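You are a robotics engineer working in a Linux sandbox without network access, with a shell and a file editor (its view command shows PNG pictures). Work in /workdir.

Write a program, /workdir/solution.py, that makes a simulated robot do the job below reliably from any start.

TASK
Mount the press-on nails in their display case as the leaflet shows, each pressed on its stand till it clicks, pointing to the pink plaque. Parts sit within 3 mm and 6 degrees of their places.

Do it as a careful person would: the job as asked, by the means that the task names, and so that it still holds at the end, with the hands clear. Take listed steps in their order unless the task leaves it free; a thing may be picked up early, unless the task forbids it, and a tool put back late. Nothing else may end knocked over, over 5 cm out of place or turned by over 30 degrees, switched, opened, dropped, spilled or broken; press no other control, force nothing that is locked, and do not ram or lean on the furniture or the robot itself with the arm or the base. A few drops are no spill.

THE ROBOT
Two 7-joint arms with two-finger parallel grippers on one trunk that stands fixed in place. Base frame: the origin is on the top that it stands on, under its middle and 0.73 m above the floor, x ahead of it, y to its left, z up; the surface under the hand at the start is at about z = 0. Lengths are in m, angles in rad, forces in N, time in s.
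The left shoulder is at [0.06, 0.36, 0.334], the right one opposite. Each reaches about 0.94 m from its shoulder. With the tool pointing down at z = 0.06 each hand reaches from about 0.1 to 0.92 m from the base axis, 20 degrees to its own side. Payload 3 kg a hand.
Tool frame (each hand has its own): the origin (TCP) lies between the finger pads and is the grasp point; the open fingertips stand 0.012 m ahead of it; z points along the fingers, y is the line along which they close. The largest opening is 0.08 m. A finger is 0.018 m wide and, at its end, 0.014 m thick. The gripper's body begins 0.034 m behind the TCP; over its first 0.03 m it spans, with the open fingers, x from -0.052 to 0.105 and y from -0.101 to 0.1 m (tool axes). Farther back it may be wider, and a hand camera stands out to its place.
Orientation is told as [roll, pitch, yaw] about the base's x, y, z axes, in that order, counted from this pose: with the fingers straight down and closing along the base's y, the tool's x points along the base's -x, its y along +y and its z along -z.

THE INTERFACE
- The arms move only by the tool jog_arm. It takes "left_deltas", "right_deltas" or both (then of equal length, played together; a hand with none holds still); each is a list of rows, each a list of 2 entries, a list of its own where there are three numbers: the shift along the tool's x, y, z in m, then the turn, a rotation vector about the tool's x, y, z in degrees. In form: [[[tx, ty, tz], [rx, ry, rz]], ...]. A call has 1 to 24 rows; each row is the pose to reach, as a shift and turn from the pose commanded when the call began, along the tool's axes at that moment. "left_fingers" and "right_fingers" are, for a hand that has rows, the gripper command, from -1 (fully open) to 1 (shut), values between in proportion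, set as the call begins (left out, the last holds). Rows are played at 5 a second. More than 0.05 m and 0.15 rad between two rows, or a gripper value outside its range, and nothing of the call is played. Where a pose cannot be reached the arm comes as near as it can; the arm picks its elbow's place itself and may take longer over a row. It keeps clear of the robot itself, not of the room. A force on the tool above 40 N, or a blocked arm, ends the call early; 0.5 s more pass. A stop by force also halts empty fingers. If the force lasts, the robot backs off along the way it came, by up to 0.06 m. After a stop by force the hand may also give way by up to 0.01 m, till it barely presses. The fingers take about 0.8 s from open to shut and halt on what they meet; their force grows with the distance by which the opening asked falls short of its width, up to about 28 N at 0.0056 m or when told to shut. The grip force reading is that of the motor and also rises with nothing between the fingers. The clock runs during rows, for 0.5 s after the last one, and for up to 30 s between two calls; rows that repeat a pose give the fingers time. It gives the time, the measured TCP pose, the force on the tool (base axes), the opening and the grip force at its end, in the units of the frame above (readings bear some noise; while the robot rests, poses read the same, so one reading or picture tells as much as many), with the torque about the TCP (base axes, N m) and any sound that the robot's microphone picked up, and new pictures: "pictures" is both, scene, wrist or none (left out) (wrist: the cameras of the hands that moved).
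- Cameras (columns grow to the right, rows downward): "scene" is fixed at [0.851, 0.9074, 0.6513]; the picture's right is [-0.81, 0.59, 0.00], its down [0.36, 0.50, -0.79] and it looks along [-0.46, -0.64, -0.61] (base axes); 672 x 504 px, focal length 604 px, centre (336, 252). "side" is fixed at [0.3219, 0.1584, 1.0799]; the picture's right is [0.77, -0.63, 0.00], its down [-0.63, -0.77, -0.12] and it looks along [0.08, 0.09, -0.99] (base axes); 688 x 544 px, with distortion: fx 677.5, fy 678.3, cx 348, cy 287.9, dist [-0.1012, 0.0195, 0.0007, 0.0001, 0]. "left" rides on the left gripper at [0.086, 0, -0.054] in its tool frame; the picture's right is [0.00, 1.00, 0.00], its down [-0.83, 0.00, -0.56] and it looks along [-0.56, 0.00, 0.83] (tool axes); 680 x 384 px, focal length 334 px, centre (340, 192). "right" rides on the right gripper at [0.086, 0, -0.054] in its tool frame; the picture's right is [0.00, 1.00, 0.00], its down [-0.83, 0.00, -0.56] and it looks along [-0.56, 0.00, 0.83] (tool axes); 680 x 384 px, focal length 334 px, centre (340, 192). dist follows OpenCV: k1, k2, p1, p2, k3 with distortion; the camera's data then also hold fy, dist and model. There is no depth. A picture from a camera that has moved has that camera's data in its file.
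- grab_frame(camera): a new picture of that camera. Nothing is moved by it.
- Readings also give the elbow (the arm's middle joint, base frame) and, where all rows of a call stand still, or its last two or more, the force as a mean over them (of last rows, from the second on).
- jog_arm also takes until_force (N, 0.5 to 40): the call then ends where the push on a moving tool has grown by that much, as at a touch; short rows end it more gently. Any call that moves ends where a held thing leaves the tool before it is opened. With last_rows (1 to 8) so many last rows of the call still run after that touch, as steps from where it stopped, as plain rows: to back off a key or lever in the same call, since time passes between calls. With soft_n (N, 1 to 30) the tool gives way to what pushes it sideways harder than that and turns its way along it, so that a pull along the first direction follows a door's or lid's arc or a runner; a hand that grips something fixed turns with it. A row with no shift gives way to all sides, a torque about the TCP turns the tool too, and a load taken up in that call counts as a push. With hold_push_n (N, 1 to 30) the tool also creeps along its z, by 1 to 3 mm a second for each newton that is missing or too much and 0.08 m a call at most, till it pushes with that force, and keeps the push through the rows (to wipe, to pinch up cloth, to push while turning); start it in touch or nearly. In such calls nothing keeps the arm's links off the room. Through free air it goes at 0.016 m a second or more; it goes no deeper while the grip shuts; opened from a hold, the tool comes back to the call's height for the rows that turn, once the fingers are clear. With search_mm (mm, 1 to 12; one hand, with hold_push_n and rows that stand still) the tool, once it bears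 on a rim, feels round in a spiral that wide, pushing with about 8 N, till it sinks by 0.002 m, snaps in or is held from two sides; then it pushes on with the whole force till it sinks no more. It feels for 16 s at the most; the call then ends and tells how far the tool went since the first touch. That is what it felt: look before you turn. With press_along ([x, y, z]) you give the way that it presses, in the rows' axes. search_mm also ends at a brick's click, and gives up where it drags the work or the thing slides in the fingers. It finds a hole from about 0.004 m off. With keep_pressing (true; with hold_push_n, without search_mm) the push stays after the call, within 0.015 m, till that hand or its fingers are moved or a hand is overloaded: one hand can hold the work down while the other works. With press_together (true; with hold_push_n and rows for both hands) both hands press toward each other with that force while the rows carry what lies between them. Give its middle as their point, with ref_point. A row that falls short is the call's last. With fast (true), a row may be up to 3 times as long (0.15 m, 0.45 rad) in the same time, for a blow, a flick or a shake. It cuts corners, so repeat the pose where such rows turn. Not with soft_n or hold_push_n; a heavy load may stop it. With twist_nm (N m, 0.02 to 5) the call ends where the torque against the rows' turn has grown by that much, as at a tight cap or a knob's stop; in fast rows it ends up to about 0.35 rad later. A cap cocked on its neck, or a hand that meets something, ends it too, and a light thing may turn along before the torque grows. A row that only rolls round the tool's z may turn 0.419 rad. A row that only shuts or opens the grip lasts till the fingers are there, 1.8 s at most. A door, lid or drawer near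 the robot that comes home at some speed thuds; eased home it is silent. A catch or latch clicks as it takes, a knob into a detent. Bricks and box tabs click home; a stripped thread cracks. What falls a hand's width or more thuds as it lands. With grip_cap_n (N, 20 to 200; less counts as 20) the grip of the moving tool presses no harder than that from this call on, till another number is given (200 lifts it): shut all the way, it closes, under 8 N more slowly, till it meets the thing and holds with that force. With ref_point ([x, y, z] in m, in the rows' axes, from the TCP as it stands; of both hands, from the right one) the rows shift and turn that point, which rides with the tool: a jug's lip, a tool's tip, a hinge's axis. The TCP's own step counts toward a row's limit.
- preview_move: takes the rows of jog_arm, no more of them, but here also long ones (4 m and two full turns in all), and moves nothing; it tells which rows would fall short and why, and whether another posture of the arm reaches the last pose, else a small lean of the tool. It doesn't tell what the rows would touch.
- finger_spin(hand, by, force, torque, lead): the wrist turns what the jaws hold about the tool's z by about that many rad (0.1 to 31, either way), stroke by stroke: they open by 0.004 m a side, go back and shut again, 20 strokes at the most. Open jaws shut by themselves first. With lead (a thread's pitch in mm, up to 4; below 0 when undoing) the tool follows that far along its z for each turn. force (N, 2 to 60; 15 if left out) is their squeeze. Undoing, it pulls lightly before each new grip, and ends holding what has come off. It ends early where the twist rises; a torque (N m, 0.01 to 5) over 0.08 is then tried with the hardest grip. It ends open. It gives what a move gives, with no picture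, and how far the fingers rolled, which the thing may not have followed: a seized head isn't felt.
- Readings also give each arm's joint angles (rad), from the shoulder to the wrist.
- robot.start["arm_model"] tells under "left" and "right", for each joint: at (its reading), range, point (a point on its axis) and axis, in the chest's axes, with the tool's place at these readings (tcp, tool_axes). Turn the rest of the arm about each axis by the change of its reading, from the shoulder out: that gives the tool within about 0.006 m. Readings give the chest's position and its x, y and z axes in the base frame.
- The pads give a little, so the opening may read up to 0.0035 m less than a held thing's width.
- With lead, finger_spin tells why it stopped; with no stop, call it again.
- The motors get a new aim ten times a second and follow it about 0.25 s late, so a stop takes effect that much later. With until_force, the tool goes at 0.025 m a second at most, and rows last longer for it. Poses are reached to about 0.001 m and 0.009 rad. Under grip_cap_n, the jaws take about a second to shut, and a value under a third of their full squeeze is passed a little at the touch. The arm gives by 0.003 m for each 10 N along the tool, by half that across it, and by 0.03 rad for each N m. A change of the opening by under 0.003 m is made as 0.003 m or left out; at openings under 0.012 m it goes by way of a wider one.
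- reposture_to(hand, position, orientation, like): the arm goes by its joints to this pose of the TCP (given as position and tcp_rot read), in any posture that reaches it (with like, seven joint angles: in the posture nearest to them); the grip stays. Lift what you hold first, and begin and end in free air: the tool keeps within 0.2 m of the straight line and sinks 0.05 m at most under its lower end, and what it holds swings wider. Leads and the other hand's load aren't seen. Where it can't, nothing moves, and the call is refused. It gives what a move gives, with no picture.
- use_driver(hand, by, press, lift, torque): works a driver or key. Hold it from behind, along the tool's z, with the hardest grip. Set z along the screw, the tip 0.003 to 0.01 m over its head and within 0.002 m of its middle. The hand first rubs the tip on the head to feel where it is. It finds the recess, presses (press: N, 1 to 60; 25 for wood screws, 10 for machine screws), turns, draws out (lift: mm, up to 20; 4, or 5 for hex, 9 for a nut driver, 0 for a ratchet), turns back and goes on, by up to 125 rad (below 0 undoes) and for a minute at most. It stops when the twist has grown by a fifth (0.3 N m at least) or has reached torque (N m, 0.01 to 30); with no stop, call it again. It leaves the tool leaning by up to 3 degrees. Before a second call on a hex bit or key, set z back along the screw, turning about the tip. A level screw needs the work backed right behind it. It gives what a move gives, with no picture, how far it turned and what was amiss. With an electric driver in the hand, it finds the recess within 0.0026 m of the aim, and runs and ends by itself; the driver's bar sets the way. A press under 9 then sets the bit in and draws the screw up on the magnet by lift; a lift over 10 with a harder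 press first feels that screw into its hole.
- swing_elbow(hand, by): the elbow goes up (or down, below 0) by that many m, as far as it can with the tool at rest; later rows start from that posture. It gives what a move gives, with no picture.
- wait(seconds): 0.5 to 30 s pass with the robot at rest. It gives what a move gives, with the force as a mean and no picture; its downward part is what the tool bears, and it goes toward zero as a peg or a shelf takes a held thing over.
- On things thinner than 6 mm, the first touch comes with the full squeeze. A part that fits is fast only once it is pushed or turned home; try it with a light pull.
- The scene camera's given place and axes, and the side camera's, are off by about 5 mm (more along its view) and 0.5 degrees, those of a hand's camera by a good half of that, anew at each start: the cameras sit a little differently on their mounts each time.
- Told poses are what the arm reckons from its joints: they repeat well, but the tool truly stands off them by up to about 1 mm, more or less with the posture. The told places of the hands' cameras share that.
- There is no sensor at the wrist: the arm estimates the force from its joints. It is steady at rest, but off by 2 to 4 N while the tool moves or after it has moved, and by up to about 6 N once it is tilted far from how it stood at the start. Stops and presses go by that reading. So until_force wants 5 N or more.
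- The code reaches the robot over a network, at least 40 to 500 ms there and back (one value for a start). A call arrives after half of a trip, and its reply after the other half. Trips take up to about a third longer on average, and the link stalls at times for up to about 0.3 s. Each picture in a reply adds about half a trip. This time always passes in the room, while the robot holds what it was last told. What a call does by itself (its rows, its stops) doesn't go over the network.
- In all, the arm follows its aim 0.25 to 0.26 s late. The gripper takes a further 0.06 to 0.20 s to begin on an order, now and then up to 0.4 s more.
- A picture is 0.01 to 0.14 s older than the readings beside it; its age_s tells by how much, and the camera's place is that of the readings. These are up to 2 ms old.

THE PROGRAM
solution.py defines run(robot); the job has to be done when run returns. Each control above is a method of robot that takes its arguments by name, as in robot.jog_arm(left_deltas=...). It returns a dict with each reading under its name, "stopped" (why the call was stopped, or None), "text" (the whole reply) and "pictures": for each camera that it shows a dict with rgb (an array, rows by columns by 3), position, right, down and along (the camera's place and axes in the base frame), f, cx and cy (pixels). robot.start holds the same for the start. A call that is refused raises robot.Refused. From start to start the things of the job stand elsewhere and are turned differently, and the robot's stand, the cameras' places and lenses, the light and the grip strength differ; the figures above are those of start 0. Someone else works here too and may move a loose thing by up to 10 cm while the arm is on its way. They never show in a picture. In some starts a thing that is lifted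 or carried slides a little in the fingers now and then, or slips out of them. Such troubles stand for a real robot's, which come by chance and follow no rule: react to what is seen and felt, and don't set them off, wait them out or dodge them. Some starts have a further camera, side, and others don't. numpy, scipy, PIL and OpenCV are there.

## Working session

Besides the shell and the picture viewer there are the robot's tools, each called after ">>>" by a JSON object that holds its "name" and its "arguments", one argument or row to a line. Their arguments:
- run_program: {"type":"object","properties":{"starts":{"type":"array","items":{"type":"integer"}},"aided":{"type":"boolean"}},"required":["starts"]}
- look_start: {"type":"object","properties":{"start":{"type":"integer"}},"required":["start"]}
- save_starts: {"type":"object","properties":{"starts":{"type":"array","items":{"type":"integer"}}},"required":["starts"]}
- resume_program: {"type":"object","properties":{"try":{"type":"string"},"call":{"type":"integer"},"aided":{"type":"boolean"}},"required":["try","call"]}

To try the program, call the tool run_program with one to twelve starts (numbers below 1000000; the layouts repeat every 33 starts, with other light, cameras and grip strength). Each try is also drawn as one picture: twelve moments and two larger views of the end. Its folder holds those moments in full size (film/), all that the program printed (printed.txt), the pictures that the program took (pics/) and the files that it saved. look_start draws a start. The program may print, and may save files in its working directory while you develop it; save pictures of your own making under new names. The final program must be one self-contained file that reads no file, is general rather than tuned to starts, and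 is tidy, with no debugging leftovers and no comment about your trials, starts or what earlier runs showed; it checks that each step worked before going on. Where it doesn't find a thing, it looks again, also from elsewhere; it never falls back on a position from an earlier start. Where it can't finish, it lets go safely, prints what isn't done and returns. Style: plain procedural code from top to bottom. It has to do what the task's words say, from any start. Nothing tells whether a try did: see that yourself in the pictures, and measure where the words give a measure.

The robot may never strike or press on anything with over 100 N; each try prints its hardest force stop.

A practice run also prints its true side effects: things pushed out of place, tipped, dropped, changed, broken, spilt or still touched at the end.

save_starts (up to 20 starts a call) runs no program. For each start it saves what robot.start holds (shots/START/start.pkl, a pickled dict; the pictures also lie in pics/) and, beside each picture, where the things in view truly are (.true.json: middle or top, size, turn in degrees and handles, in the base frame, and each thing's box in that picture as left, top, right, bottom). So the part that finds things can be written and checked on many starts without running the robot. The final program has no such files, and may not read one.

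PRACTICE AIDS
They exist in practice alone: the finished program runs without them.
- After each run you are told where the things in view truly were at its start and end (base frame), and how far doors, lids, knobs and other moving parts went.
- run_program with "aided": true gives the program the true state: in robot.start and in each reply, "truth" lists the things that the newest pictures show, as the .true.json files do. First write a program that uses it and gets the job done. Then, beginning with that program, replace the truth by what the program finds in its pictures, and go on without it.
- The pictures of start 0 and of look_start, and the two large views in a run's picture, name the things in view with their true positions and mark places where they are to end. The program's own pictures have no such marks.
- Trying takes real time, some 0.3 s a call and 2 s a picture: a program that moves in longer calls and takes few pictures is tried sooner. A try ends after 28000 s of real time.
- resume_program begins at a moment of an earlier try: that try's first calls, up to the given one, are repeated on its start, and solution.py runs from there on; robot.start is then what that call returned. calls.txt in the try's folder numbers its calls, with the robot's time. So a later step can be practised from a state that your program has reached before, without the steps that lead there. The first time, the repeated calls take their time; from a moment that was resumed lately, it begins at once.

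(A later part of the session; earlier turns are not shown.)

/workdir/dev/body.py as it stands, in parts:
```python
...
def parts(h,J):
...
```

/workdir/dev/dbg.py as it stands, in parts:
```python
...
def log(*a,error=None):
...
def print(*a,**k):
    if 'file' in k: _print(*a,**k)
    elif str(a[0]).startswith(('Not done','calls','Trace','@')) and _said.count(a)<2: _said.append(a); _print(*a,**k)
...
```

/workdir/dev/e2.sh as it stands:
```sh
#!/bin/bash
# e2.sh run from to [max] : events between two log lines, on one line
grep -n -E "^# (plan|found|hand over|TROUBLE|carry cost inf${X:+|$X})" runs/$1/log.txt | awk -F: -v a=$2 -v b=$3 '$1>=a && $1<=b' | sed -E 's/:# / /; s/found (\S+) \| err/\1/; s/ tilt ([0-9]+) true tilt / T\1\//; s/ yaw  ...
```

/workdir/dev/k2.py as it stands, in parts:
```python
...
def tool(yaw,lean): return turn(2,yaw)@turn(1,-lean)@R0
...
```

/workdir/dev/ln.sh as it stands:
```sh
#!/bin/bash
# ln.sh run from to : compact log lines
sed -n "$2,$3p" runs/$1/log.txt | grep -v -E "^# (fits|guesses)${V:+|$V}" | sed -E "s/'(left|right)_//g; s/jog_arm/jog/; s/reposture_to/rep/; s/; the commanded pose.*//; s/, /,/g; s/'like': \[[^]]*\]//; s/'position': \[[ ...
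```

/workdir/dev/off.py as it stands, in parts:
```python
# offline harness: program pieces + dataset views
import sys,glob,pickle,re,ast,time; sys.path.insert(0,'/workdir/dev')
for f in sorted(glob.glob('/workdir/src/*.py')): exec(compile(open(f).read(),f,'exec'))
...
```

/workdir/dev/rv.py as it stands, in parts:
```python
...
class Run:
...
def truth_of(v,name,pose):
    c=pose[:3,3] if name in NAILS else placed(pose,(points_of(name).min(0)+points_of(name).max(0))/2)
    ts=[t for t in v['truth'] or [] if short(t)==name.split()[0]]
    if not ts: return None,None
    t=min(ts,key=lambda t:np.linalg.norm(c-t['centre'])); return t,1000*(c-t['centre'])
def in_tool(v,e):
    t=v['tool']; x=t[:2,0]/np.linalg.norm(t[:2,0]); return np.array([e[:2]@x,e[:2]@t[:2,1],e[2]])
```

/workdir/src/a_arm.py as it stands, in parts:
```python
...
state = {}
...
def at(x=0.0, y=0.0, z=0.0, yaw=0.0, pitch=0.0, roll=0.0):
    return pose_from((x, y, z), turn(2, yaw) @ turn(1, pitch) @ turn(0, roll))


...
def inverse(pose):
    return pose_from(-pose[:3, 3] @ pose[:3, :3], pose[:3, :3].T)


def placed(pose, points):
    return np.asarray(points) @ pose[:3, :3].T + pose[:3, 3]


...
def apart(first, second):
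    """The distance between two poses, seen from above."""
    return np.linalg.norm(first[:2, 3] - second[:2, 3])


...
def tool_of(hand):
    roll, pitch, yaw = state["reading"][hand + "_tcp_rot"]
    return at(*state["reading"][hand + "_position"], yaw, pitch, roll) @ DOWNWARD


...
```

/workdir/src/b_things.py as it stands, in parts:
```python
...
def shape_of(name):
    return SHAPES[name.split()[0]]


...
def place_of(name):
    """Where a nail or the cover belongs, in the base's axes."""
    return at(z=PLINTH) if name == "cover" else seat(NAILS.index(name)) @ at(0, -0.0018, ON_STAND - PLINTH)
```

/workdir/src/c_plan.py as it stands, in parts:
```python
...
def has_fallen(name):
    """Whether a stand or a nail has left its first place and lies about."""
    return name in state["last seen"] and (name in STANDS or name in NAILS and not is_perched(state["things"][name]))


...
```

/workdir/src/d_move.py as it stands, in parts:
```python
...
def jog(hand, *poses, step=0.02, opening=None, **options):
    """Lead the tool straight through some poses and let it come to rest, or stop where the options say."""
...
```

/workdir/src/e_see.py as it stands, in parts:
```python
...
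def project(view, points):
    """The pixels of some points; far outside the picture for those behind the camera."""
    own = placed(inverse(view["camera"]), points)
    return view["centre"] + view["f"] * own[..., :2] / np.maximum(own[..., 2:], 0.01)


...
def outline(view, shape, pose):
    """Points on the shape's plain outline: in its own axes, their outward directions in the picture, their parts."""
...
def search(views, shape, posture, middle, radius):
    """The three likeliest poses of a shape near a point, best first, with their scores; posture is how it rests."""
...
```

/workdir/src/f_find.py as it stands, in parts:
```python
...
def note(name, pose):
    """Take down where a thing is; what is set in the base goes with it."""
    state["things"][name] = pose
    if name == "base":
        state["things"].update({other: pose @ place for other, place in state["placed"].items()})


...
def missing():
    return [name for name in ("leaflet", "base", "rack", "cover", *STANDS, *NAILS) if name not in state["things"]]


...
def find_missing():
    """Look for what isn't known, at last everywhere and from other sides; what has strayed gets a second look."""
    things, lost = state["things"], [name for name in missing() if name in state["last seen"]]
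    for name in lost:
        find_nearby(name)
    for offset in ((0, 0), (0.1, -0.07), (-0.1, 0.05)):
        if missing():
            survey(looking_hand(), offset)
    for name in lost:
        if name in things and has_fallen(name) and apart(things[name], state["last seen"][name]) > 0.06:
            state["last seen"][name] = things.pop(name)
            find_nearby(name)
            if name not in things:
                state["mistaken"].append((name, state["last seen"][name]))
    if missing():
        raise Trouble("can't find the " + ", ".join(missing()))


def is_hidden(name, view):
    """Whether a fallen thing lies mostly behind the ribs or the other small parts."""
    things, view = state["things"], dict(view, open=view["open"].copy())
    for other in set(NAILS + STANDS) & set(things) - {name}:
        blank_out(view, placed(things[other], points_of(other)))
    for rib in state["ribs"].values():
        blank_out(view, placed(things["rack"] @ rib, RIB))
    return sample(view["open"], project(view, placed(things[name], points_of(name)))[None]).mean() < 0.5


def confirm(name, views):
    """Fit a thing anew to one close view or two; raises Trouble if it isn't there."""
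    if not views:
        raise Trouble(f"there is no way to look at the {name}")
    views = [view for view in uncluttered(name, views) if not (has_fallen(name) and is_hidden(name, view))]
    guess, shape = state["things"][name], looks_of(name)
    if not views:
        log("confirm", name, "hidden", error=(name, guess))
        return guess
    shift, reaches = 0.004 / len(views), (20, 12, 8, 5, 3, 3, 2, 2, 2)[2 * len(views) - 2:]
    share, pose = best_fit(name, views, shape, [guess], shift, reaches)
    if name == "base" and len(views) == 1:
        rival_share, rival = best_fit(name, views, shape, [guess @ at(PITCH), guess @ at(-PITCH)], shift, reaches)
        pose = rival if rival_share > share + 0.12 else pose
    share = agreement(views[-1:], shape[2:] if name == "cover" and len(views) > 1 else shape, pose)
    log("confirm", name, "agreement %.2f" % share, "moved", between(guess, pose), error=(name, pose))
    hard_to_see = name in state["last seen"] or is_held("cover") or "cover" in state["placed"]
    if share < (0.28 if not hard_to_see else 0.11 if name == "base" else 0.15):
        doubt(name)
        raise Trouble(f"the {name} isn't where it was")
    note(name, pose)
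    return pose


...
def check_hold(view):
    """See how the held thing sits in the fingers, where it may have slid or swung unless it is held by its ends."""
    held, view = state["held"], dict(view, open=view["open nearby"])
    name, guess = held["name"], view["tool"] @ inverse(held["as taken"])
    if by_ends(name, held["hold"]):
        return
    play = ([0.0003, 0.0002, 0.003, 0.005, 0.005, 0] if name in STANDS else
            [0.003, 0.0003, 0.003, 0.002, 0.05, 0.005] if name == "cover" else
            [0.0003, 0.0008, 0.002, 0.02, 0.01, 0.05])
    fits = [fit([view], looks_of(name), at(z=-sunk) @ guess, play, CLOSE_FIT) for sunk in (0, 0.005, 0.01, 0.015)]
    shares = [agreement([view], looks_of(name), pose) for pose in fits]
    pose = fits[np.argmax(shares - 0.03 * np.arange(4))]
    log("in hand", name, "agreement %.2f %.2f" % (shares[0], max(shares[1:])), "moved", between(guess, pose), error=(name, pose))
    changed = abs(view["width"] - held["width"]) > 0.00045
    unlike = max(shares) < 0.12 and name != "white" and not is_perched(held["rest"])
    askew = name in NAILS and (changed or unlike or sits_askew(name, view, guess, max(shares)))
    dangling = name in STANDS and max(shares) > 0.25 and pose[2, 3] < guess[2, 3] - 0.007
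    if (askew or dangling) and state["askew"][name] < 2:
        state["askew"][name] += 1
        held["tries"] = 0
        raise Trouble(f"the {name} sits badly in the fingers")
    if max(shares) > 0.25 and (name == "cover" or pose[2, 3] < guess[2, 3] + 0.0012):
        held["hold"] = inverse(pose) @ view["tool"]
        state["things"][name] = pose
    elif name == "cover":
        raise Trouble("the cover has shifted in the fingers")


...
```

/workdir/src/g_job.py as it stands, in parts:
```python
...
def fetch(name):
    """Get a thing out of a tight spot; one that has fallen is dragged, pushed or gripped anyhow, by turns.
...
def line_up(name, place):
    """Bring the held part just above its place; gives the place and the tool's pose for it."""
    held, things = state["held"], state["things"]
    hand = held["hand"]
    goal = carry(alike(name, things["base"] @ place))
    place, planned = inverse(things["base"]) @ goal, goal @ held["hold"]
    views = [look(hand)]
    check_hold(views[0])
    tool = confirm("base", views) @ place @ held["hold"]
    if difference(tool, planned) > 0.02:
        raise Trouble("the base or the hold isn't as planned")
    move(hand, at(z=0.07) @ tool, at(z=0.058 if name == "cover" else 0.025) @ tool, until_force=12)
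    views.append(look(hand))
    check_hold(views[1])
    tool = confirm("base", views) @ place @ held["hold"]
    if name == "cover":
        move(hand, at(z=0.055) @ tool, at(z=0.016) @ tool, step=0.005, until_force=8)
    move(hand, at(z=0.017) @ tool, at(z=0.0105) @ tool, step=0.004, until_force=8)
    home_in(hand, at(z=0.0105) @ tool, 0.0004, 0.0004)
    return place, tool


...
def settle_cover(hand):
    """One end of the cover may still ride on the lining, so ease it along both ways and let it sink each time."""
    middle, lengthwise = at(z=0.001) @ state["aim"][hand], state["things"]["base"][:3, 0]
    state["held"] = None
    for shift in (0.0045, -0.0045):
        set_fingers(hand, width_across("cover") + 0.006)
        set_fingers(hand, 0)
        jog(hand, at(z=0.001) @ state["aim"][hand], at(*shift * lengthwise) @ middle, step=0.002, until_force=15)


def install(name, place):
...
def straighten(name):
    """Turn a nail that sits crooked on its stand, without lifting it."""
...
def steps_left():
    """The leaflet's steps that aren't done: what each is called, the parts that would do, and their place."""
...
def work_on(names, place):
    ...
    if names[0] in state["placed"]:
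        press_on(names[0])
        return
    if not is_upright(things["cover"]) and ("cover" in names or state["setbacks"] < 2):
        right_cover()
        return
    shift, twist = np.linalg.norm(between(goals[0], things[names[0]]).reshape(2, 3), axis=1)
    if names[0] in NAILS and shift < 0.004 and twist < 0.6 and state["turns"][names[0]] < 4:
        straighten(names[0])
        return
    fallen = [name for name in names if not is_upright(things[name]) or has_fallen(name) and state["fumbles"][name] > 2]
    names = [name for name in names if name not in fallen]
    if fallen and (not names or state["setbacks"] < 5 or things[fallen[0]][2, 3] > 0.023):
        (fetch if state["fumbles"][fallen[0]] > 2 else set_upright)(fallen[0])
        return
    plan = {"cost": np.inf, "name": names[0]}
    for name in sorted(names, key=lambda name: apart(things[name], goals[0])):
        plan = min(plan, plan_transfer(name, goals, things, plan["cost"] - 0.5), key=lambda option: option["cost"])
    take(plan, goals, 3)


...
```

```bash
cd /workdir; cat > dev/cv1.py <<'EOF'
import glob,re,sys,numpy as np
rows=[]
for f in sorted(glob.glob('/workdir/runs/0[4-6]*/log.txt')):
    L=open(f).read().split('\n'); cur=None
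    for i,l in enumerate(L):
        if l.startswith('# in hand'): cur=l.split()[3]; hand=l
        if l.startswith('# lowered') and cur=='cover' and "fingers" in L[i+1]:
            z=float(re.search(r'\[(\S+) (\S+) (\S+) mm',l)[3]); sh=re.search(r'\(.*?\)',l)[0]
            P=[np.array(eval(re.search(r'-> \S+ (\[.*?\])',x)[1])) for x in L[i+1:i+8] if ' jog_arm' in x]
            pl=next((x for x in L[i:i+20] if x.startswith('# placed cover')),'')
            if len(P)==7: rows.append((z,f.split('/')[3][:3]+'_'+f.split('/')[3][9:],sh,'defl %.1f %.1f'%(1000*np.linalg.norm(P[3]-P[2]),1000*np.linalg.norm(P[6]-P[5])),pl.split('|')[-1][:50], hand.split('|')[-1][:22]))
rows.sort()
print(len(rows)); print(' '.join('%.1f'%r[0] for r in rows))
for r in rows[-22:]: print(*r)
print(np.percentile([max(map(float,r[3].split()[1:])) for r in rows],[10,50,90,97,100]))
EOF
python3 dev/cv1.py
```

```text
56
-1.4 -1.3 -1.3 -1.2 -1.2 -1.1 -0.9 -0.6 -0.6 -0.6 -0.5 -0.5 -0.5 -0.4 -0.3 -0.3 -0.3 -0.2 -0.2 -0.2 -0.2 -0.2 -0.1 -0.1 -0.1 -0.0 0.1 0.1 0.1 0.2 0.2 0.3 0.3 0.3 0.3 0.4 0.4 0.4 0.6 0.6 0.7 0.7 0.7 0.8 0.8 0.9 0.9 0.9 1.3 1.3 1.6 1.7 2.2 2.2 2.4 2.6
0.3 057_554 (-1, 0) defl 1.2 0.4  err 0.4 0.5 0.1 yaw 179 tilt 0 true tilt 0  err 0.4 -0.8 0.1 yaw 
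0.4 055_540 (-1, 0) defl 0.4 1.0  err -0.4 -0.6 -0.7 yaw 0 tilt 0 true tilt 0  err -1.4 -0.0 0.3 yaw
0.4 068_713 (1, 0) defl 0.4 0.3  err -1.5 0.4 0.4 yaw 180 tilt 0 true tilt 0  err -2.0 -0.3 0.5 yaw
0.4 068_716 (0, 0) defl 2.3 4.7  err 7.3 1.6 -6.1 yaw 1 tilt 0 true tilt 8  err -0.0 -0.2 0.0 yaw
0.6 055_542 (1, 0) defl 0.1 0.3  err -0.5 -0.6 -1.3 yaw 180 tilt 0 true tilt 0  err -0.3 -0.5 0.2 yaw
0.6 057_551 (-1, 0) defl 1.8 0.0  err 0.3 -0.5 -0.2 yaw 0 tilt 0 true tilt 0  err 0.8 -0.9 0.5 yaw 
0.7 055_533 (-1, 0) defl 0.5 2.0  err 0.2 0.5 0.7 yaw 0 tilt 0 true tilt 0  err -0.2 0.7 0.5 yaw 
0.7 058_584 (0, 0) defl 0.2 0.3  err -0.5 -0.3 -0.1 yaw -1 tilt 0 true tilt 0  err -0.1 0.6 -0.3 yaw
0.7 068_722 (0, 0) defl 0.1 0.2  err -0.1 0.0 -0.1 yaw -180 tilt 0 true tilt 0  err -0.2 -0.2 -1.2 ya
0.8 055_530 (0, 1) defl 1.2 0.1  err 0.6 0.5 -0.6 yaw -0 tilt 1 true tilt 0  err -0.8 -0.2 -0.8 ya
0.8 058_653 (0, 0) defl 1.3 0.1  err -0.5 0.5 -0.4 yaw 180 tilt 0 true tilt 0  err -0.5 0.1 0.2 yaw 
0.9 054_520 (0, 0) defl 1.0 0.5  err -0.2 2.0 0.5 yaw -180 tilt 0 true tilt 0  err -0.9 1.0 1.9 yaw 
0.9 058_565 (0, 0) defl 0.3 0.2  err -0.6 -0.7 -0.0 yaw 0 tilt 0 true tilt 0  err 0.3 -0.2 0.5 yaw 
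0.9 068_718 (-1, 0) defl 0.2 0.2  err -0.7 0.8 0.1 yaw -180 tilt 1 true tilt 0  err -0.3 0.3 0.1 yaw 
1.3 058_617 (-1, 1) defl 2.4 0.1  err -0.5 -0.6 -0.0 yaw 0 tilt 0 true tilt 0  err 0.3 -0.6 -0.4 yaw
1.3 068_723 (0, 0) defl 0.1 0.5  err 0.3 -0.1 -0.2 yaw 180 tilt 0 true tilt 0  err 0.5 -0.3 0.1 yaw 
1.6 054_531 (-1, 0) defl 0.2 0.2  err -0.9 -1.0 -0.6 yaw -0 tilt 0 true tilt 0  err -0.3 -0.6 0.2 yaw
1.7 054_526 (-1, 0) defl 0.2 0.3  err -0.6 -1.5 -0.8 yaw 180 tilt 0 true tilt 0  err -0.6 0.6 -0.5 yaw
2.2 055_534 (0, 0) defl 0.2 0.2  err 0.2 -0.8 0.4 yaw -0 tilt 1 true tilt 0  err 3.3 0.1 1.0 yaw -
2.2 058_650 (-2, 1) defl 2.8 1.1  err -0.4 -0.0 -0.0 yaw 0 tilt 0 true tilt 0  err 1.3 -1.2 -0.1 yaw
2.4 057_549 (0, 0) defl 0.2 2.2  err -0.0 -0.8 -0.4 yaw -180 tilt 0 true tilt 0  err -0.4 1.7 0.2 yaw 
2.6 055_536 (-1, 0) defl 0.5 0.5  err -1.0 -0.3 0.8 yaw -0 tilt 0 true tilt 0  err 0.6 -1.0 -0.1 yaw
[0.2  1.1  2.2  2.54 4.7 ]
```

```bash
cd /workdir; cat > /tmp/e5.py <<'EOF'
import sys
sys.path.insert(0,'/workdir/dev'); from ed import *
sub(G,'''    if name == "cover":
        settle_cover(hand)
''','''    if name == "cover" and tool_of(hand)[2, 3] - tool[2, 3] > 0.001 - abs(state["held"]["hold"][0, 3]) / 30:
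        settle_cover(hand)
''')
sub(G,'''        jog(hand, at(z=0.001) @ state["aim"][hand], at(*shift * lengthwise) @ middle, step=0.002, until_force=15)
''','''        jog(hand, at(z=0.001) @ state["aim"][hand], at(*shift * lengthwise) @ middle, step=0.002, until_force=15)
        jog(hand, tool_of(hand))
''')
sub(G,'''        straighten(names[0])
        return
''','''        straighten(names[0])
        return
    if names[0] == "cover" and shift < 0.02:
        fetch("cover")
        return
''')
sub(F,'''    """Whether a fallen thing lies mostly behind the ribs or the other small parts."""
    things, view = state["things"], dict(view, open=view["open"].copy())
''','''    """Whether a fallen thing lies mostly behind the ribs or the other parts, or the cover's rim on the dark base."""
    things, view = state["things"], dict(view, open=view["open"].copy())
    if not has_fallen(name):
        return name == "cover" and apart(things["cover"], things["base"]) < 0.03
''')
sub(F,'''if not (has_fallen(name) and is_hidden(name, view))]''','''if not is_hidden(name, view)]''')
sub(F,'''                state["mistaken"].append((name, state["last seen"][name]))
    if missing():
''','''                state["mistaken"].append((name, state["last seen"][name]))
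    if missing() == lost == ["cover"] and len(steps_left()) == 1:  # if it is askew on the base, it has to be felt for
        note("cover", things["base"] @ place_of("cover"))
    if missing():
''')
EOF
python3 /tmp/e5.py; cat dev/exp_cover.py;  awk 'length>120' src/*.py | grep -v '^ *log(' | head; dev/e2.sh 068_start723 316 953 60; echo; dev/e2.sh 068_start716 500 1000 50
```

```text
def cover_truth(tag,hand):
    look(hand); T={t['name']:t for t in state['robot'].truth}; c,b=T['clear cover'],T['nail display base']
    d=(np.array(c['centre'])-b['centre'])@turn(2,math.radians(b['yaw']))
    print('@',tag,np.round(1000*d,1).tolist(),c.get('tilt'),'base',b['centre'][:2])
def _run(robot):
    begin(robot)
    for hand in SIDE: rise(hand,.34)
    for _ in range(3):
        try:
            back_off(); find_missing()
            if not state['base arranged']: arrange_base()
            back_off()
            th=state['things']; place=place_of('cover'); goals=alike('cover',th['base']@place)
            k=int(1e4*abs(robot.start['pictures']['scene']['position'][0]))%6
            want=(0,.03,.06,.09,-.06,-.09)[k]
            plan=plan_transfer('cover',goals,th,manner=lambda *a:[(w[0]-30*abs(want),)+w[1:] for w in holds(*a) if abs(w[1][0,3]-want)<.01])
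            if plan['cost']==np.inf: plan=plan_transfer('cover',goals,th)
            plan['manner']=holds
            if pick(plan,3): break
        except Trouble as e: log('TROUBLE',e)
    hand=plan['hand']; back_off()
    place,tool=line_up('cover',place)
    sink_in(hand,tool); print('@ grip %.2f lean %.2f seated z %.1f'%(plan['hold'][0,3],math.asin(tool[2,0]),1000*(tool_of(hand)-tool)[2,3]))
    s=1 if int(1e4*abs(robot.start['pictures']['scene']['position'][1]))%2 else -1
    a=at(z=.012)@state['aim'][hand]; move(hand,a,at(*s*.003*th['base'][:3,0])@a,step=.003)
    touch_down(hand,.0145,9); print('@ tilted z %.1f'%(1000*(tool_of(hand)-tool)[2,3]),state['reading'][hand+'_torque']); cover_truth('before',hand)
    state['placed']['cover']=place; settle_cover(hand); let_go(hand); cover_truth('after',hand)
316  red slipped out of the fingers;324 red 98 -181 -137 y24 T180/112;331 TROUBLE red nail can't find the red;352 red 598 135 -345 y-115 T180/113;359 red -77 -119 -205 y47 T180/113;372 red R 0 -0.00;378  red isn't where it was;401 red 573 99 -345 y-67 T180/112;408 red -76 -119 -205 y49 T180/112;421 red R 0 -0.00;427  red isn't where it was;436 red 0 1 0 y-176 T180/180;443 red 0 0 0 y-178 T180/180;456 rubs red R 1 0.30;475 rack 0 -0 -5 y-180 T0/0;482 red 0 0 -0 y-180 T180/180;494 red R 0 -0.00;521 HO;543 red 0 -0 0 y0 T0/1;555 red L 0 -0.00;591  red doesn't go in;606  red doesn't go in;625 red 0 -0 -0 y-1 T0/1;637 red L 0 -0.00;670  red doesn't go in;685  red doesn't go in;704 red 1 0 -0 y-1 T0/1;716 red L 0 -0.00;754  red doesn't go in;769  red doesn't go in;789 red 0 0 0 y1 T0/1;801 red R 1 -0.00;867 blue R 0 -0.00;932 white R 1 -0.00;953  white sits badly in the fingers;

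532  blue doesn't go in;548  blue doesn't go in;569 blue 1 -0 0 y1 T0/1;581 blue R 3 -0.30;614  blue doesn't go in;624  blue slipped out of the fingers;633 blue -0 0 -2 y2 T0/0;646 blue R 20 -0.30;711 white R 2 -0.00;782 purple R 1 -0.00;836  purple isn't in its place;843 purple 3 1 -8 y153 T0/57;856 purple R 3 -0.00;868  purple isn't where it was;878 purple 2 2 -7 y158 T0/57;891 purple R 2 -0.15;899  purple isn't where it was;908 purple 3 2 -7 y137 T0/57;921 purple L 7 -0.30;937  fingers didn't get the purple;946 purple 2 2 -7 y111 T0/55;960 shoves purple L 15 0.90;979 purple 1 1 -0 y-0 T0/2;991 purple R 3 -0.15;
```

```bash
cd /workdir; sed -n 555,850p runs/068_start723/log.txt | grep -E "^# (plan|lowered|after grip|in hand|confirm base|placed stand 0|placed red)" | cut -c1-170 | head -40; echo;  sed -n 490,700p runs/068_start716/log.txt | grep -E "^# (plan|lowered|after grip|in hand|confirm base|placed blue|askew)" | cut -c1-170 | head -40
```

```text
# plan red left cost 0.9 lean -0.00
# after grip [-0.2 -0.4 -0.0 mm 0.1 0.2 0.1 deg] 0.0277 asked 0.0256 holds
# confirm base agreement 0.54 moved [0.2 -0.5 -0.1 mm -0.0 -0.0 -0.0 deg] | err -0.6 0.2 6.0 yaw -0 tilt 0 true tilt 0
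# confirm base agreement 0.53 moved [0.5 0.0 -0.0 mm -0.0 0.0 0.0 deg] | err -0.4 -0.4 5.9 yaw -0 tilt 0 true tilt 0
# lowered (0, 0) [0.9 -0.2 3.6 mm -0.2 -0.1 -0.1 deg]
# confirm base agreement 0.61 moved [0.7 0.4 -0.0 mm -0.0 0.0 0.1 deg] | err 0.1 -1.0 5.9 yaw -0 tilt 0 true tilt 0
# confirm base agreement 0.57 moved [-0.9 -0.1 0.1 mm -0.0 -0.0 -0.0 deg] | err -0.2 -0.1 6.0 yaw -0 tilt 0 true tilt 0
# lowered (0, 0) [0.5 0.1 3.4 mm -0.2 -0.2 -0.1 deg]
# confirm base agreement 0.81 moved [-0.6 0.4 -0.5 mm -0.0 0.0 -0.1 deg] | err 0.0 0.6 5.5 yaw -0 tilt 0 true tilt 0
# placed stand 0 agreement 0.79 [0.2 0.3 0.0 mm 0.0 -0.0 0.0 deg] | err 0.8 0.7 -0.0 yaw 0 tilt 0 true tilt 0
# plan red left cost 0.9 lean -0.00
# after grip [-0.0 0.2 -0.1 mm -0.1 0.0 -0.0 deg] 0.0277 asked 0.0256 holds
# confirm base agreement 0.57 moved [-0.5 -0.2 0.0 mm -0.0 0.0 0.3 deg] | err -0.3 1.0 5.5 yaw -0 tilt 0 true tilt 0
# confirm base agreement 0.51 moved [1.7 -0.2 0.1 mm -0.0 -0.0 -0.0 deg] | err -0.1 -0.7 5.6 yaw -0 tilt 0 true tilt 0
# lowered (0, 0) [0.4 -0.1 4.4 mm -0.1 0.1 0.2 deg]
# confirm base agreement 0.57 moved [1.3 0.4 -0.0 mm -0.0 0.0 -0.1 deg] | err 0.6 -1.9 5.6 yaw -0 tilt 0 true tilt 0
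# confirm base agreement 0.49 moved [-1.3 -0.3 0.3 mm 0.0 0.0 -0.1 deg] | err 0.0 -0.7 5.9 yaw -0 tilt 0 true tilt 0
# lowered (0, 0) [0.8 -0.0 4.1 mm -0.1 0.1 0.3 deg]
# confirm base agreement 0.82 moved [-1.2 0.3 0.2 mm -0.0 0.0 -0.0 deg] | err 0.0 0.5 6.0 yaw -0 tilt 0 true tilt 0
# placed stand 0 agreement 0.82 [0.6 0.0 0.0 mm 0.1 -0.0 0.0 deg] | err 0.8 0.6 0.5 yaw 0 tilt 0 true tilt 0
# plan red left cost 0.9 lean -0.00
# after grip [0.1 0.1 -0.1 mm 0.1 0.0 0.1 deg] 0.0277 asked 0.0256 holds
# confirm base agreement 0.60 moved [1.0 -0.5 -0.0 mm 0.0 -0.0 0.2 deg] | err -0.2 -0.6 6.0 yaw -0 tilt 0 true tilt 0
# confirm base agreement 0.52 moved [-0.3 -0.2 0.0 mm -0.0 -0.0 -0.1 deg] | err -0.4 -0.3 6.0 yaw -0 tilt 0 true tilt 0
# lowered (0, 0) [0.3 -0.1 3.4 mm 0.2 0.2 0.3 deg]
# confirm base agreement 0.56 moved [1.7 0.2 0.1 mm 0.0 0.0 0.0 deg] | err 0.2 -2.0 6.1 yaw -0 tilt 0 true tilt 0
# confirm base agreement 0.54 moved [-0.9 -0.1 0.1 mm -0.0 -0.0 -0.1 deg] | err -0.1 -1.1 6.2 yaw -0 tilt 0 true tilt 0
# lowered (0, 0) [-0.0 -0.5 3.4 mm -0.2 0.0 -0.1 deg]
# confirm base agreement 0.83 moved [-1.5 0.4 -0.1 mm -0.0 -0.0 -0.1 deg] | err -0.0 0.5 6.0 yaw -0 tilt 0 true tilt 0
# placed stand 0 agreement 0.83 [0.5 -0.2 0.0 mm 0.0 -0.1 0.0 deg] | err 0.7 0.6 0.5 yaw 0 tilt 0 true tilt 0
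# plan red right cost 1.0 lean -0.00
# after grip [-0.0 -0.4 0.1 mm -0.0 -0.1 0.0 deg] 0.0277 asked 0.0256 holds
# confirm base agreement 0.62 moved [0.7 0.5 -0.1 mm 0.0 -0.0 0.1 deg] | err 0.6 -0.1 6.0 yaw -0 tilt 0 true tilt 0
# confirm base agreement 0.58 moved [-0.5 -0.1 -0.1 mm -0.0 -0.0 0.0 deg] | err 0.4 0.4 5.9 yaw -0 tilt 0 true tilt 0
# lowered (0, 0) [-0.3 -0.4 2.3 mm -0.1 0.0 -0.1 deg]
# confirm base agreement 0.71 moved [1.6 -0.3 -0.1 mm -0.0 0.0 -0.1 deg] | err 0.4 -1.3 5.7 yaw -0 tilt 0 true tilt 0
# placed red agreement 0.80 [0.2 0.2 0.0 mm -0.0 -0.0 -1.2 deg] | err 0.1 -1.4 -1.9 yaw -0 tilt 0 true tilt 0
# confirm base agreement 0.77 moved [-1.6 0.1 -0.4 mm -0.0 0.0 -0.1 deg] | err 0.2 0.3 5.4 yaw -0 tilt 0 true tilt 0

# confirm base agreement 0.73 moved [-0.7 1.0 -0.3 mm -0.0 0.0 -0.4 deg] | err 0.2 1.0 5.4 yaw -1 tilt 0 true tilt 0
# plan blue right cost 3.3 lean -0.30
# after grip [0.2 0.5 0.3 mm -0.1 -0.0 0.1 deg] 0.0276 asked 0.0256 holds
# confirm base agreement 0.46 moved [-0.2 -1.1 -0.0 mm -0.0 0.0 0.3 deg] | err -0.7 0.4 5.4 yaw -0 tilt 0 true tilt 0
# confirm base agreement 0.56 moved [1.2 0.1 -0.1 mm -0.0 0.0 0.1 deg] | err 0.2 -0.4 5.3 yaw -0 tilt 0 true tilt 0
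# lowered (0, 0) [1.6 0.9 5.2 mm -0.2 0.2 -0.2 deg]
# confirm base agreement 0.45 moved [-0.7 0.5 -0.0 mm -0.0 0.0 0.1 deg] | err 0.1 0.5 5.3 yaw -0 tilt 0 true tilt 0
# confirm base agreement 0.58 moved [0.6 -0.8 -0.2 mm -0.0 0.0 -0.2 deg] | err 0.0 -0.5 5.2 yaw -0 tilt 0 true tilt 0
# lowered (0, 0) [1.8 0.8 4.9 mm -0.1 -0.3 0.0 deg]
# confirm base agreement 0.74 moved [0.3 0.9 0.9 mm 0.0 -0.0 -0.3 deg] | err 0.8 -0.0 6.1 yaw -1 tilt 0 true tilt 0
# plan blue right cost 3.3 lean -0.30
# after grip [-0.4 0.1 0.2 mm -0.2 -0.0 -0.1 deg] 0.0276 asked 0.0256 holds
# confirm base agreement 0.45 moved [-0.3 -0.7 -0.1 mm -0.0 -0.0 0.4 deg] | err 0.2 -0.3 5.9 yaw -0 tilt 0 true tilt 0
# confirm base agreement 0.64 moved [0.4 -0.2 -0.3 mm 0.0 0.0 -0.1 deg] | err 0.4 -0.7 5.6 yaw -0 tilt 0 true tilt 0
# lowered (0, 0) [1.7 0.3 4.4 mm -0.3 -0.2 -0.0 deg]
# confirm base agreement 0.53 moved [0.0 0.1 -0.2 mm -0.0 -0.0 0.2 deg] | err 0.4 -0.7 5.4 yaw -0 tilt 0 true tilt 0
# confirm base agreement 0.71 moved [-0.9 0.9 1.0 mm 0.0 -0.0 -0.6 deg] | err 0.4 0.6 6.4 yaw -1 tilt 0 true tilt 0
# plan blue right cost 20.5 lean -0.30
# after grip [0.1 -0.3 0.3 mm 0.0 -0.0 0.0 deg] 0.0135 asked 0.0079 holds
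# confirm base agreement 0.72 moved [0.2 0.7 -0.3 mm 0.0 -0.0 -0.1 deg] | err 1.1 0.9 6.1 yaw -1 tilt 0 true tilt 0
# placed blue agreement 0.50 [0.2 0.6 0.0 mm 0.0 -0.0 1.3 deg] | err 0.6 1.5 -1.6 yaw -2 tilt 0 true tilt 0
# confirm base agreement 0.73 moved [-0.4 -1.5 0.6 mm 0.0 -0.0 0.6 deg] | err -0.3 0.1 6.7 yaw -0 tilt 0 true tilt 0
```

```bash
cd /workdir; cat > dev/cv2.py.txt <<'EOF'
EOF
rm dev/cv2.py.txt; cat > dev/lw1.py <<'EOF'
import glob,re,sys,numpy as np
R={0:[],1:[]}
for f in sorted(glob.glob('/workdir/runs/0[56]*/log.txt')):
    L=open(f).read().split('\n'); cur=None
    for i,l in enumerate(L):
        m=re.match(r'# plan (red|blue|white|purple|green|stand|cover) .*lean (\S+)',l)
        if m: cur=m[1]; lean=float(m[2])
        if l.startswith('# after grip'): ends='asked 0.0256' in l
        if l.startswith('# lowered (0, 0)') and cur not in ('cover','stand'):
            z=float(re.search(r'\[(\S+) (\S+) (\S+) mm',l)[3])/np.cos(lean)
            pl=next((x for x in L[i:i+12] if x.startswith('# placed '+cur)),'')
            t=re.search(r'err (\S+) (\S+) (\S+) .*true tilt (\S+)',pl)
            R[ends].append((z,f.split('/')[3][:3]+'_'+f.split('/')[3][9:],i,cur,lean,'snap' in L[i-1],t and t.groups()))
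for k in R:
    z=np.array([r[0] for r in R[k] if not r[5]]); print('ends' if k else 'sides',len(R[k]),'unsnapped',len(z),np.histogram(z,np.arange(-2,8.1,.5))[0])
for r in sorted(R[1]):
    if r[0]>2.9: print('%.1f'%r[0],*r[1:])
print('sides')
for r in sorted(R[0]):
    if r[0]>3.0: print('%.1f'%r[0],*r[1:])
EOF
python3 dev/lw1.py | head -90
```

```text
sides 391 unsnapped 382 [  1   2   1  11  27  53 105 111  50  18   3   0   0   0   0   0   0   0
   0   0]
ends 221 unsnapped 220 [ 0  0  0  0  3 19 26 71 55 11  8 12  7  1  5  2  0  0  0  0]
3.1 067_1034 1019 white -0.0 False ('-0.1', '0.8', '-1.5', '0')
3.1 052_516 885 green -0.15 False ('0.4', '0.6', '-1.6', '0')
3.1 067_1041 434 red 0.3 False ('0.6', '-0.2', '-1.6', '0')
3.2 052_516 870 green -0.15 False None
3.4 067_1055 392 red -0.0 False None
3.4 068_723 604 red -0.0 False None
3.4 068_723 752 red -0.0 False None
3.4 068_723 767 red -0.0 False None
3.5 057_552 933 green -0.0 False None
3.5 066_1038 875 white -0.0 False None
3.6 067_1041 419 red 0.3 False None
3.6 067_1055 376 red -0.0 False None
3.6 068_723 589 red -0.0 False None
3.6 066_1038 1173 purple 0.15 False None
3.7 055_539 502 blue -0.0 False None
3.8 055_539 517 blue -0.0 False None
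3.8 066_1038 896 white -0.0 False None
3.9 057_552 952 green -0.0 False None
3.9 067_1034 621 blue -0.0 False None
3.9 066_1038 1157 purple 0.15 False None
4.0 054_521 1145 blue -0.0 False None
4.0 067_1034 636 blue -0.0 False None
4.1 066_1055 564 blue -0.0 False None
4.1 068_723 683 red -0.0 False None
4.2 066_1055 583 blue -0.0 False None
4.3 054_521 1161 blue -0.0 False None
4.4 068_723 668 red -0.0 False None
4.6 068_716 612 blue -0.3 False None
5.1 068_716 546 blue -0.3 False None
5.3 067_1034 387 red -0.0 False None
5.3 067_1045 1066 white -0.0 False None
5.4 067_1045 1051 white -0.0 False None
5.4 068_716 530 blue -0.3 False None
5.5 066_1053 370 red -0.0 False None
5.6 066_1053 355 red -0.0 False None
sides
3.1 054_526 375 red 0.3 False ('-1.0', '-0.3', '-2.5', '0')
3.1 055_530 818 purple -0.3 False None
```

```bash
cd /workdir; for n in 589 668 752 835; do sed -n "$((n-12)),$((n))p" runs/068_start723/log.txt | grep picture | tail -1; done; for n in 530 612; do sed -n "$((n-12)),$((n))p" runs/068_start716/log.txt | grep picture | tail -1; done; sed -n "375,387p" runs/067_start1034/log.txt | grep picture | tail -1;  sed -n "1040,1051p" runs/067_start1045/log.txt | grep picture | tail -1; sed -n "345,355p" runs/066_start1053/log.txt | grep picture | tail -1; ls runs/068_start723/pics | head -3; W=200 dev/ln.sh 068_start723 583 592
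```

```text
317 picture 94 left
365 picture 104 left
410 picture 114 left
459 picture 124 right
274 picture 65 right
324 picture 75 right
199 picture 50 right
581 picture 140 left
175 picture 48 right
000_left.json
000_left.png
000_right.json
# confirm base 0.53 moved [0.5 0.0 -0.0 -0.0 0.0 0.0] | err -0.4 -0.4 5.9 yaw -0 tilt 0 T 0
318 jog l {(6,[[-0.0005,-0.0,0.0145]),uf: 8} [0.2928,0.0762,0.0786] [-0.004,-0.007,-1.344] F [-0.3,0.6,-1.5] w 0.0277
319 jog l {(6,[[-0.0004,0.0001,0.0002])} [0.2931,0.0751,0.0785] [0.007,-0.002,-1.353] F [-0.1,0.4,-0.7] w 0.0277
320 jog l {(5,[[0.0005,0.0001,0.0001])} [0.293,0.0764,0.078] [0.005,-0.011,-1.344] F [-0.5,0.5,-0.9] w 0.0277
321 jog l {(6,[[-0.0006,-0.0,-0.0003])} [0.2931,0.0756,0.0784] [-0.002,-0.004,-1.349] F [-0.3,0.9,-1.6] w 0.0277
322 jog l {(11,[[0.0001,0.0,0.0145]),uf: 5} [0.2935,0.0749,0.0715] [-0.002,-0.004,-1.349] F [-0.7,0.5,-1.1] w 0.0277 ["F 
# lowered (0,0) [0.9 -0.2 3.6 -0.2 -0.1 -0.1]
# TROUBLE red nail the red doesn't go in
323 jog l {(4,[[-0.0002,-0.0001,-0.0485])} [0.2932,0.0754,0.1196] [-0.002,-0.004,-1.349] F [-0.9,-0.1,-2.3] w 0.0277
```

```bash
cd /workdir; python3 - <<'EOF'
import cv2,numpy as np,glob
L=[('068_start723',94),('068_start723',104),('068_start723',114),('068_start723',124),('068_start716',65),('068_start716',75),('067_start1034',50),('067_start1045',140),('066_start1053',48)]
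T=[]
for r,k in L:
    f=glob.glob(f'runs/{r}/pics/{k:03d}_*.png')[0]
    im=cv2.imread(f)[250:350,270:410]; im=cv2.resize(im,None,fx=3,fy=3,interpolation=cv2.INTER_CUBIC); cv2.putText(im,r[9:]+' %d'%k,(4,18),0,.6,(0,255,255),2); T.append(im)
cv2.imwrite('/tmp/v.png',np.vstack([np.hstack(T[i:i+3]) for i in (0,3,6)]))
EOF
```

```text
Traceback (most recent call last):
  File "<stdin>", line 5, in <module>
IndexError: list index out of range
```

View /tmp/v.png

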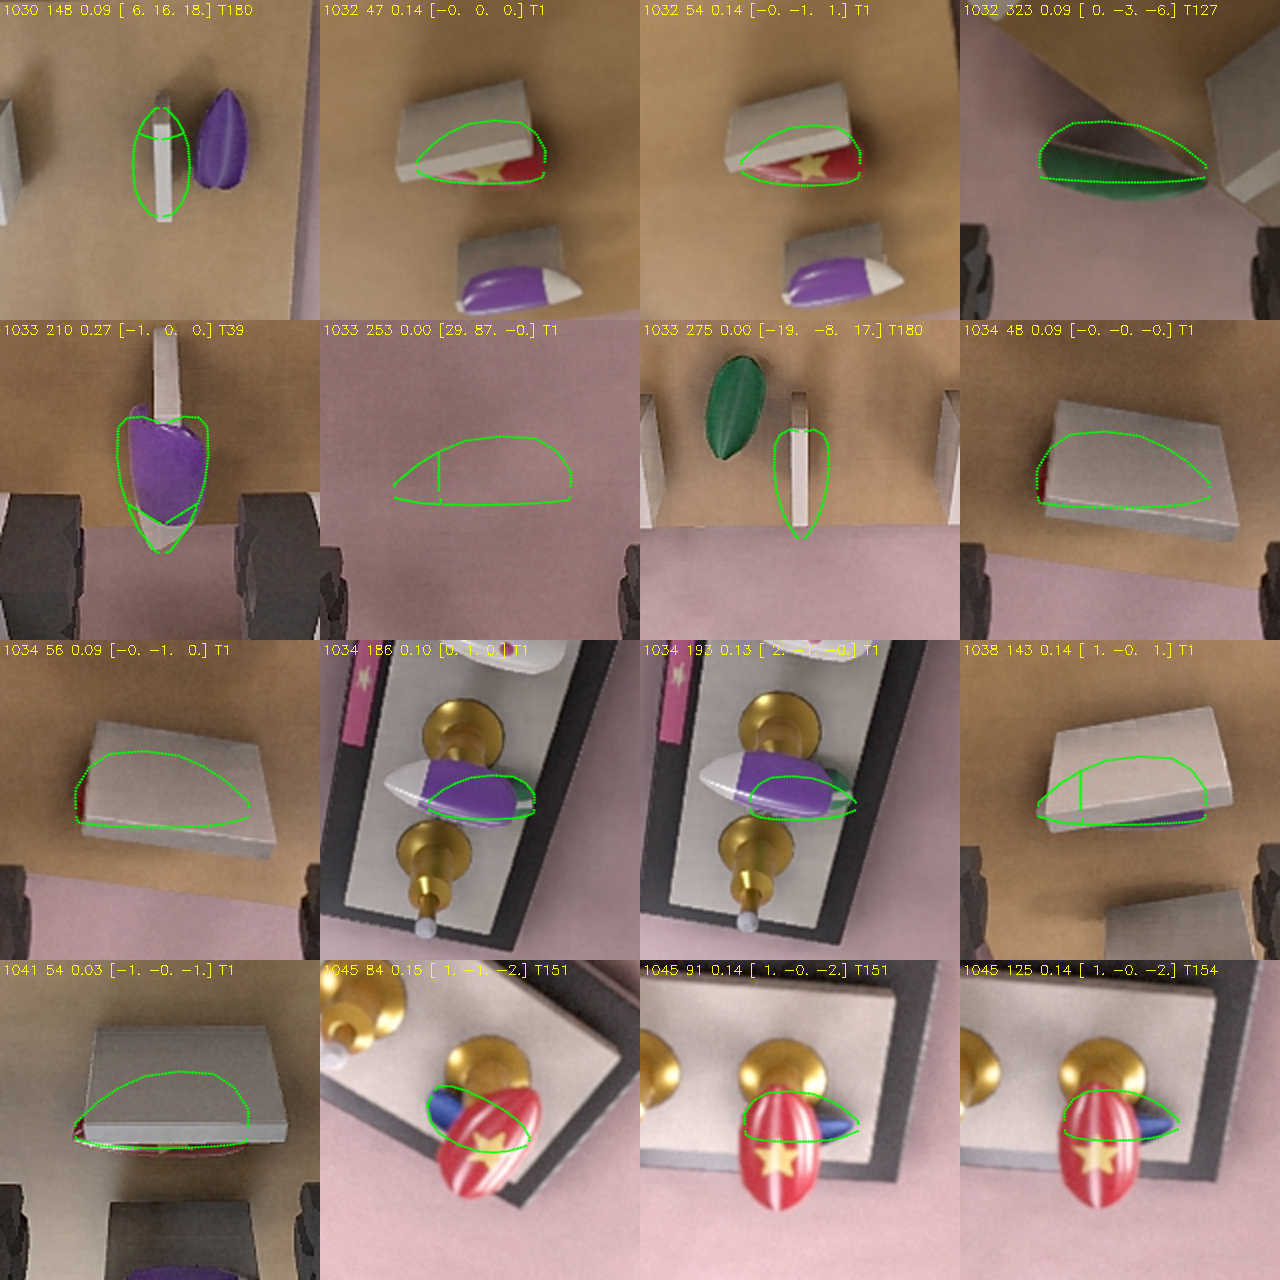

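```bash
cd /workdir; ls runs/068_start723/pics | wc -l; ls runs/068_start723 | head; cat dev/rv.py | head -60
```

```text
386
calls.txt
film
film.png
log.txt
pics
printed.txt
solution.py
views.pkl
# replay of logged views
from off import *
import os
def log(*a,**k): pass
class Run:
    def __init__(s,name):
        s.d='/workdir/runs/'+name; s.recs=pickle.load(open(s.d+'/views.pkl','rb'))
        s.files=sorted((f for f in glob.glob(s.d+'/pics/*.png') if '/000_' not in f),key=lambda f:int(f.split('/')[-1].split('_')[0])); s.log=open(s.d+'/log.txt').read().split('\n')
        s.after={}; k=None
        for l in s.log:
            m=re.match(r'\d+ picture (\d+)',l)
            if m: k=int(m[1])-1; s.after[k]=[]
            elif l.startswith('#') and k is not None: s.after[k].append(l[2:])
    def load(s,k):
        r=s.recs[k]; setup([r]); state.update(pickle.loads(pickle.dumps({x:r[x] for x in ('things','placed','held','mount','table tint','reading')}))); state['last seen']=dict(r.get('last seen',{}))
        x=next(x for x in s.recs if all(n in x['things'] for n in NAILS+('rack',))); state['ribs']={n:v for n,v in ribs_from(x['things']).items() if n in r['things'] or n in state['last seen']}
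        return r
    def view(s,k):
        r=s.load(k); v=make_view(load_pic(s.files[k]),r['hand']); v['hand']=r['hand']; v['truth']=r['truth']; return v
    def where(s,pat): return [k for k,a in s.after.items() if any(re.search(pat,l) for l in a)]
def runs(pat): return [Run(os.path.basename(d)) for d in sorted(glob.glob('/workdir/runs/'+pat)) if os.path.exists(d+'/views.pkl')]
def short(t): return TRUE.get(t['name']) or (t['name'].split()[0] if 'tip' in t['name'] else 'stand' if t['name']=='nail stand' else t['name'])
def truth_of(v,name,pose):
    c=pose[:3,3] if name in NAILS else placed(pose,(points_of(name).min(0)+points_of(name).max(0))/2)
    ts=[t for t in v['truth'] or [] if short(t)==name.split()[0]]
    if not ts: return None,None
    t=min(ts,key=lambda t:np.linalg.norm(c-t['centre'])); return t,1000*(c-t['centre'])
def in_tool(v,e):
    t=v['tool']; x=t[:2,0]/np.linalg.norm(t[:2,0]); return np.array([e[:2]@x,e[:2]@t[:2,1],e[2]])
```

```bash
cd /workdir/dev; cat > en1.py <<'EOF'
from rv import *
L=[('068_start723',94),('068_start723',104),('068_start723',114),('068_start723',124),('068_start716',65),('068_start716',75),('067_start1034',50),('067_start1045',140),('066_start1053',48)]
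T=[]
for r,k in L:
    R_=Run(r); v=R_.view(k-1); h=state['held']; pose=v['tool']@inverse(h['hold']); t,e=truth_of(v,h['name'],pose)
    im=cv2.imread(R_.files[k-1])[235:335,270:410]; im=cv2.resize(im,None,fx=3,fy=3,interpolation=cv2.INTER_CUBIC)
    own=outline(dict(v,open=v['open nearby']),shape_of(h['name']),pose)[0]
    for p in project(v,placed(pose,own))[::2]: cv2.circle(im,(int((p[0]-270+.5)*3),int((p[1]-235+.5)*3)),1,(0,255,0),-1)
    cv2.putText(im,r[9:]+' %d '%k+(str(in_tool(v,e).round(1))+' T%.0f'%t['tilt'] if t else ''),(4,18),0,.6,(0,255,255),2); T.append(im)
cv2.imwrite('/tmp/v.png',np.vstack([np.hstack(T[i:i+3]) for i in (0,3,6)]))
EOF
python3 en1.py && echo ok
```

```text
ok
```

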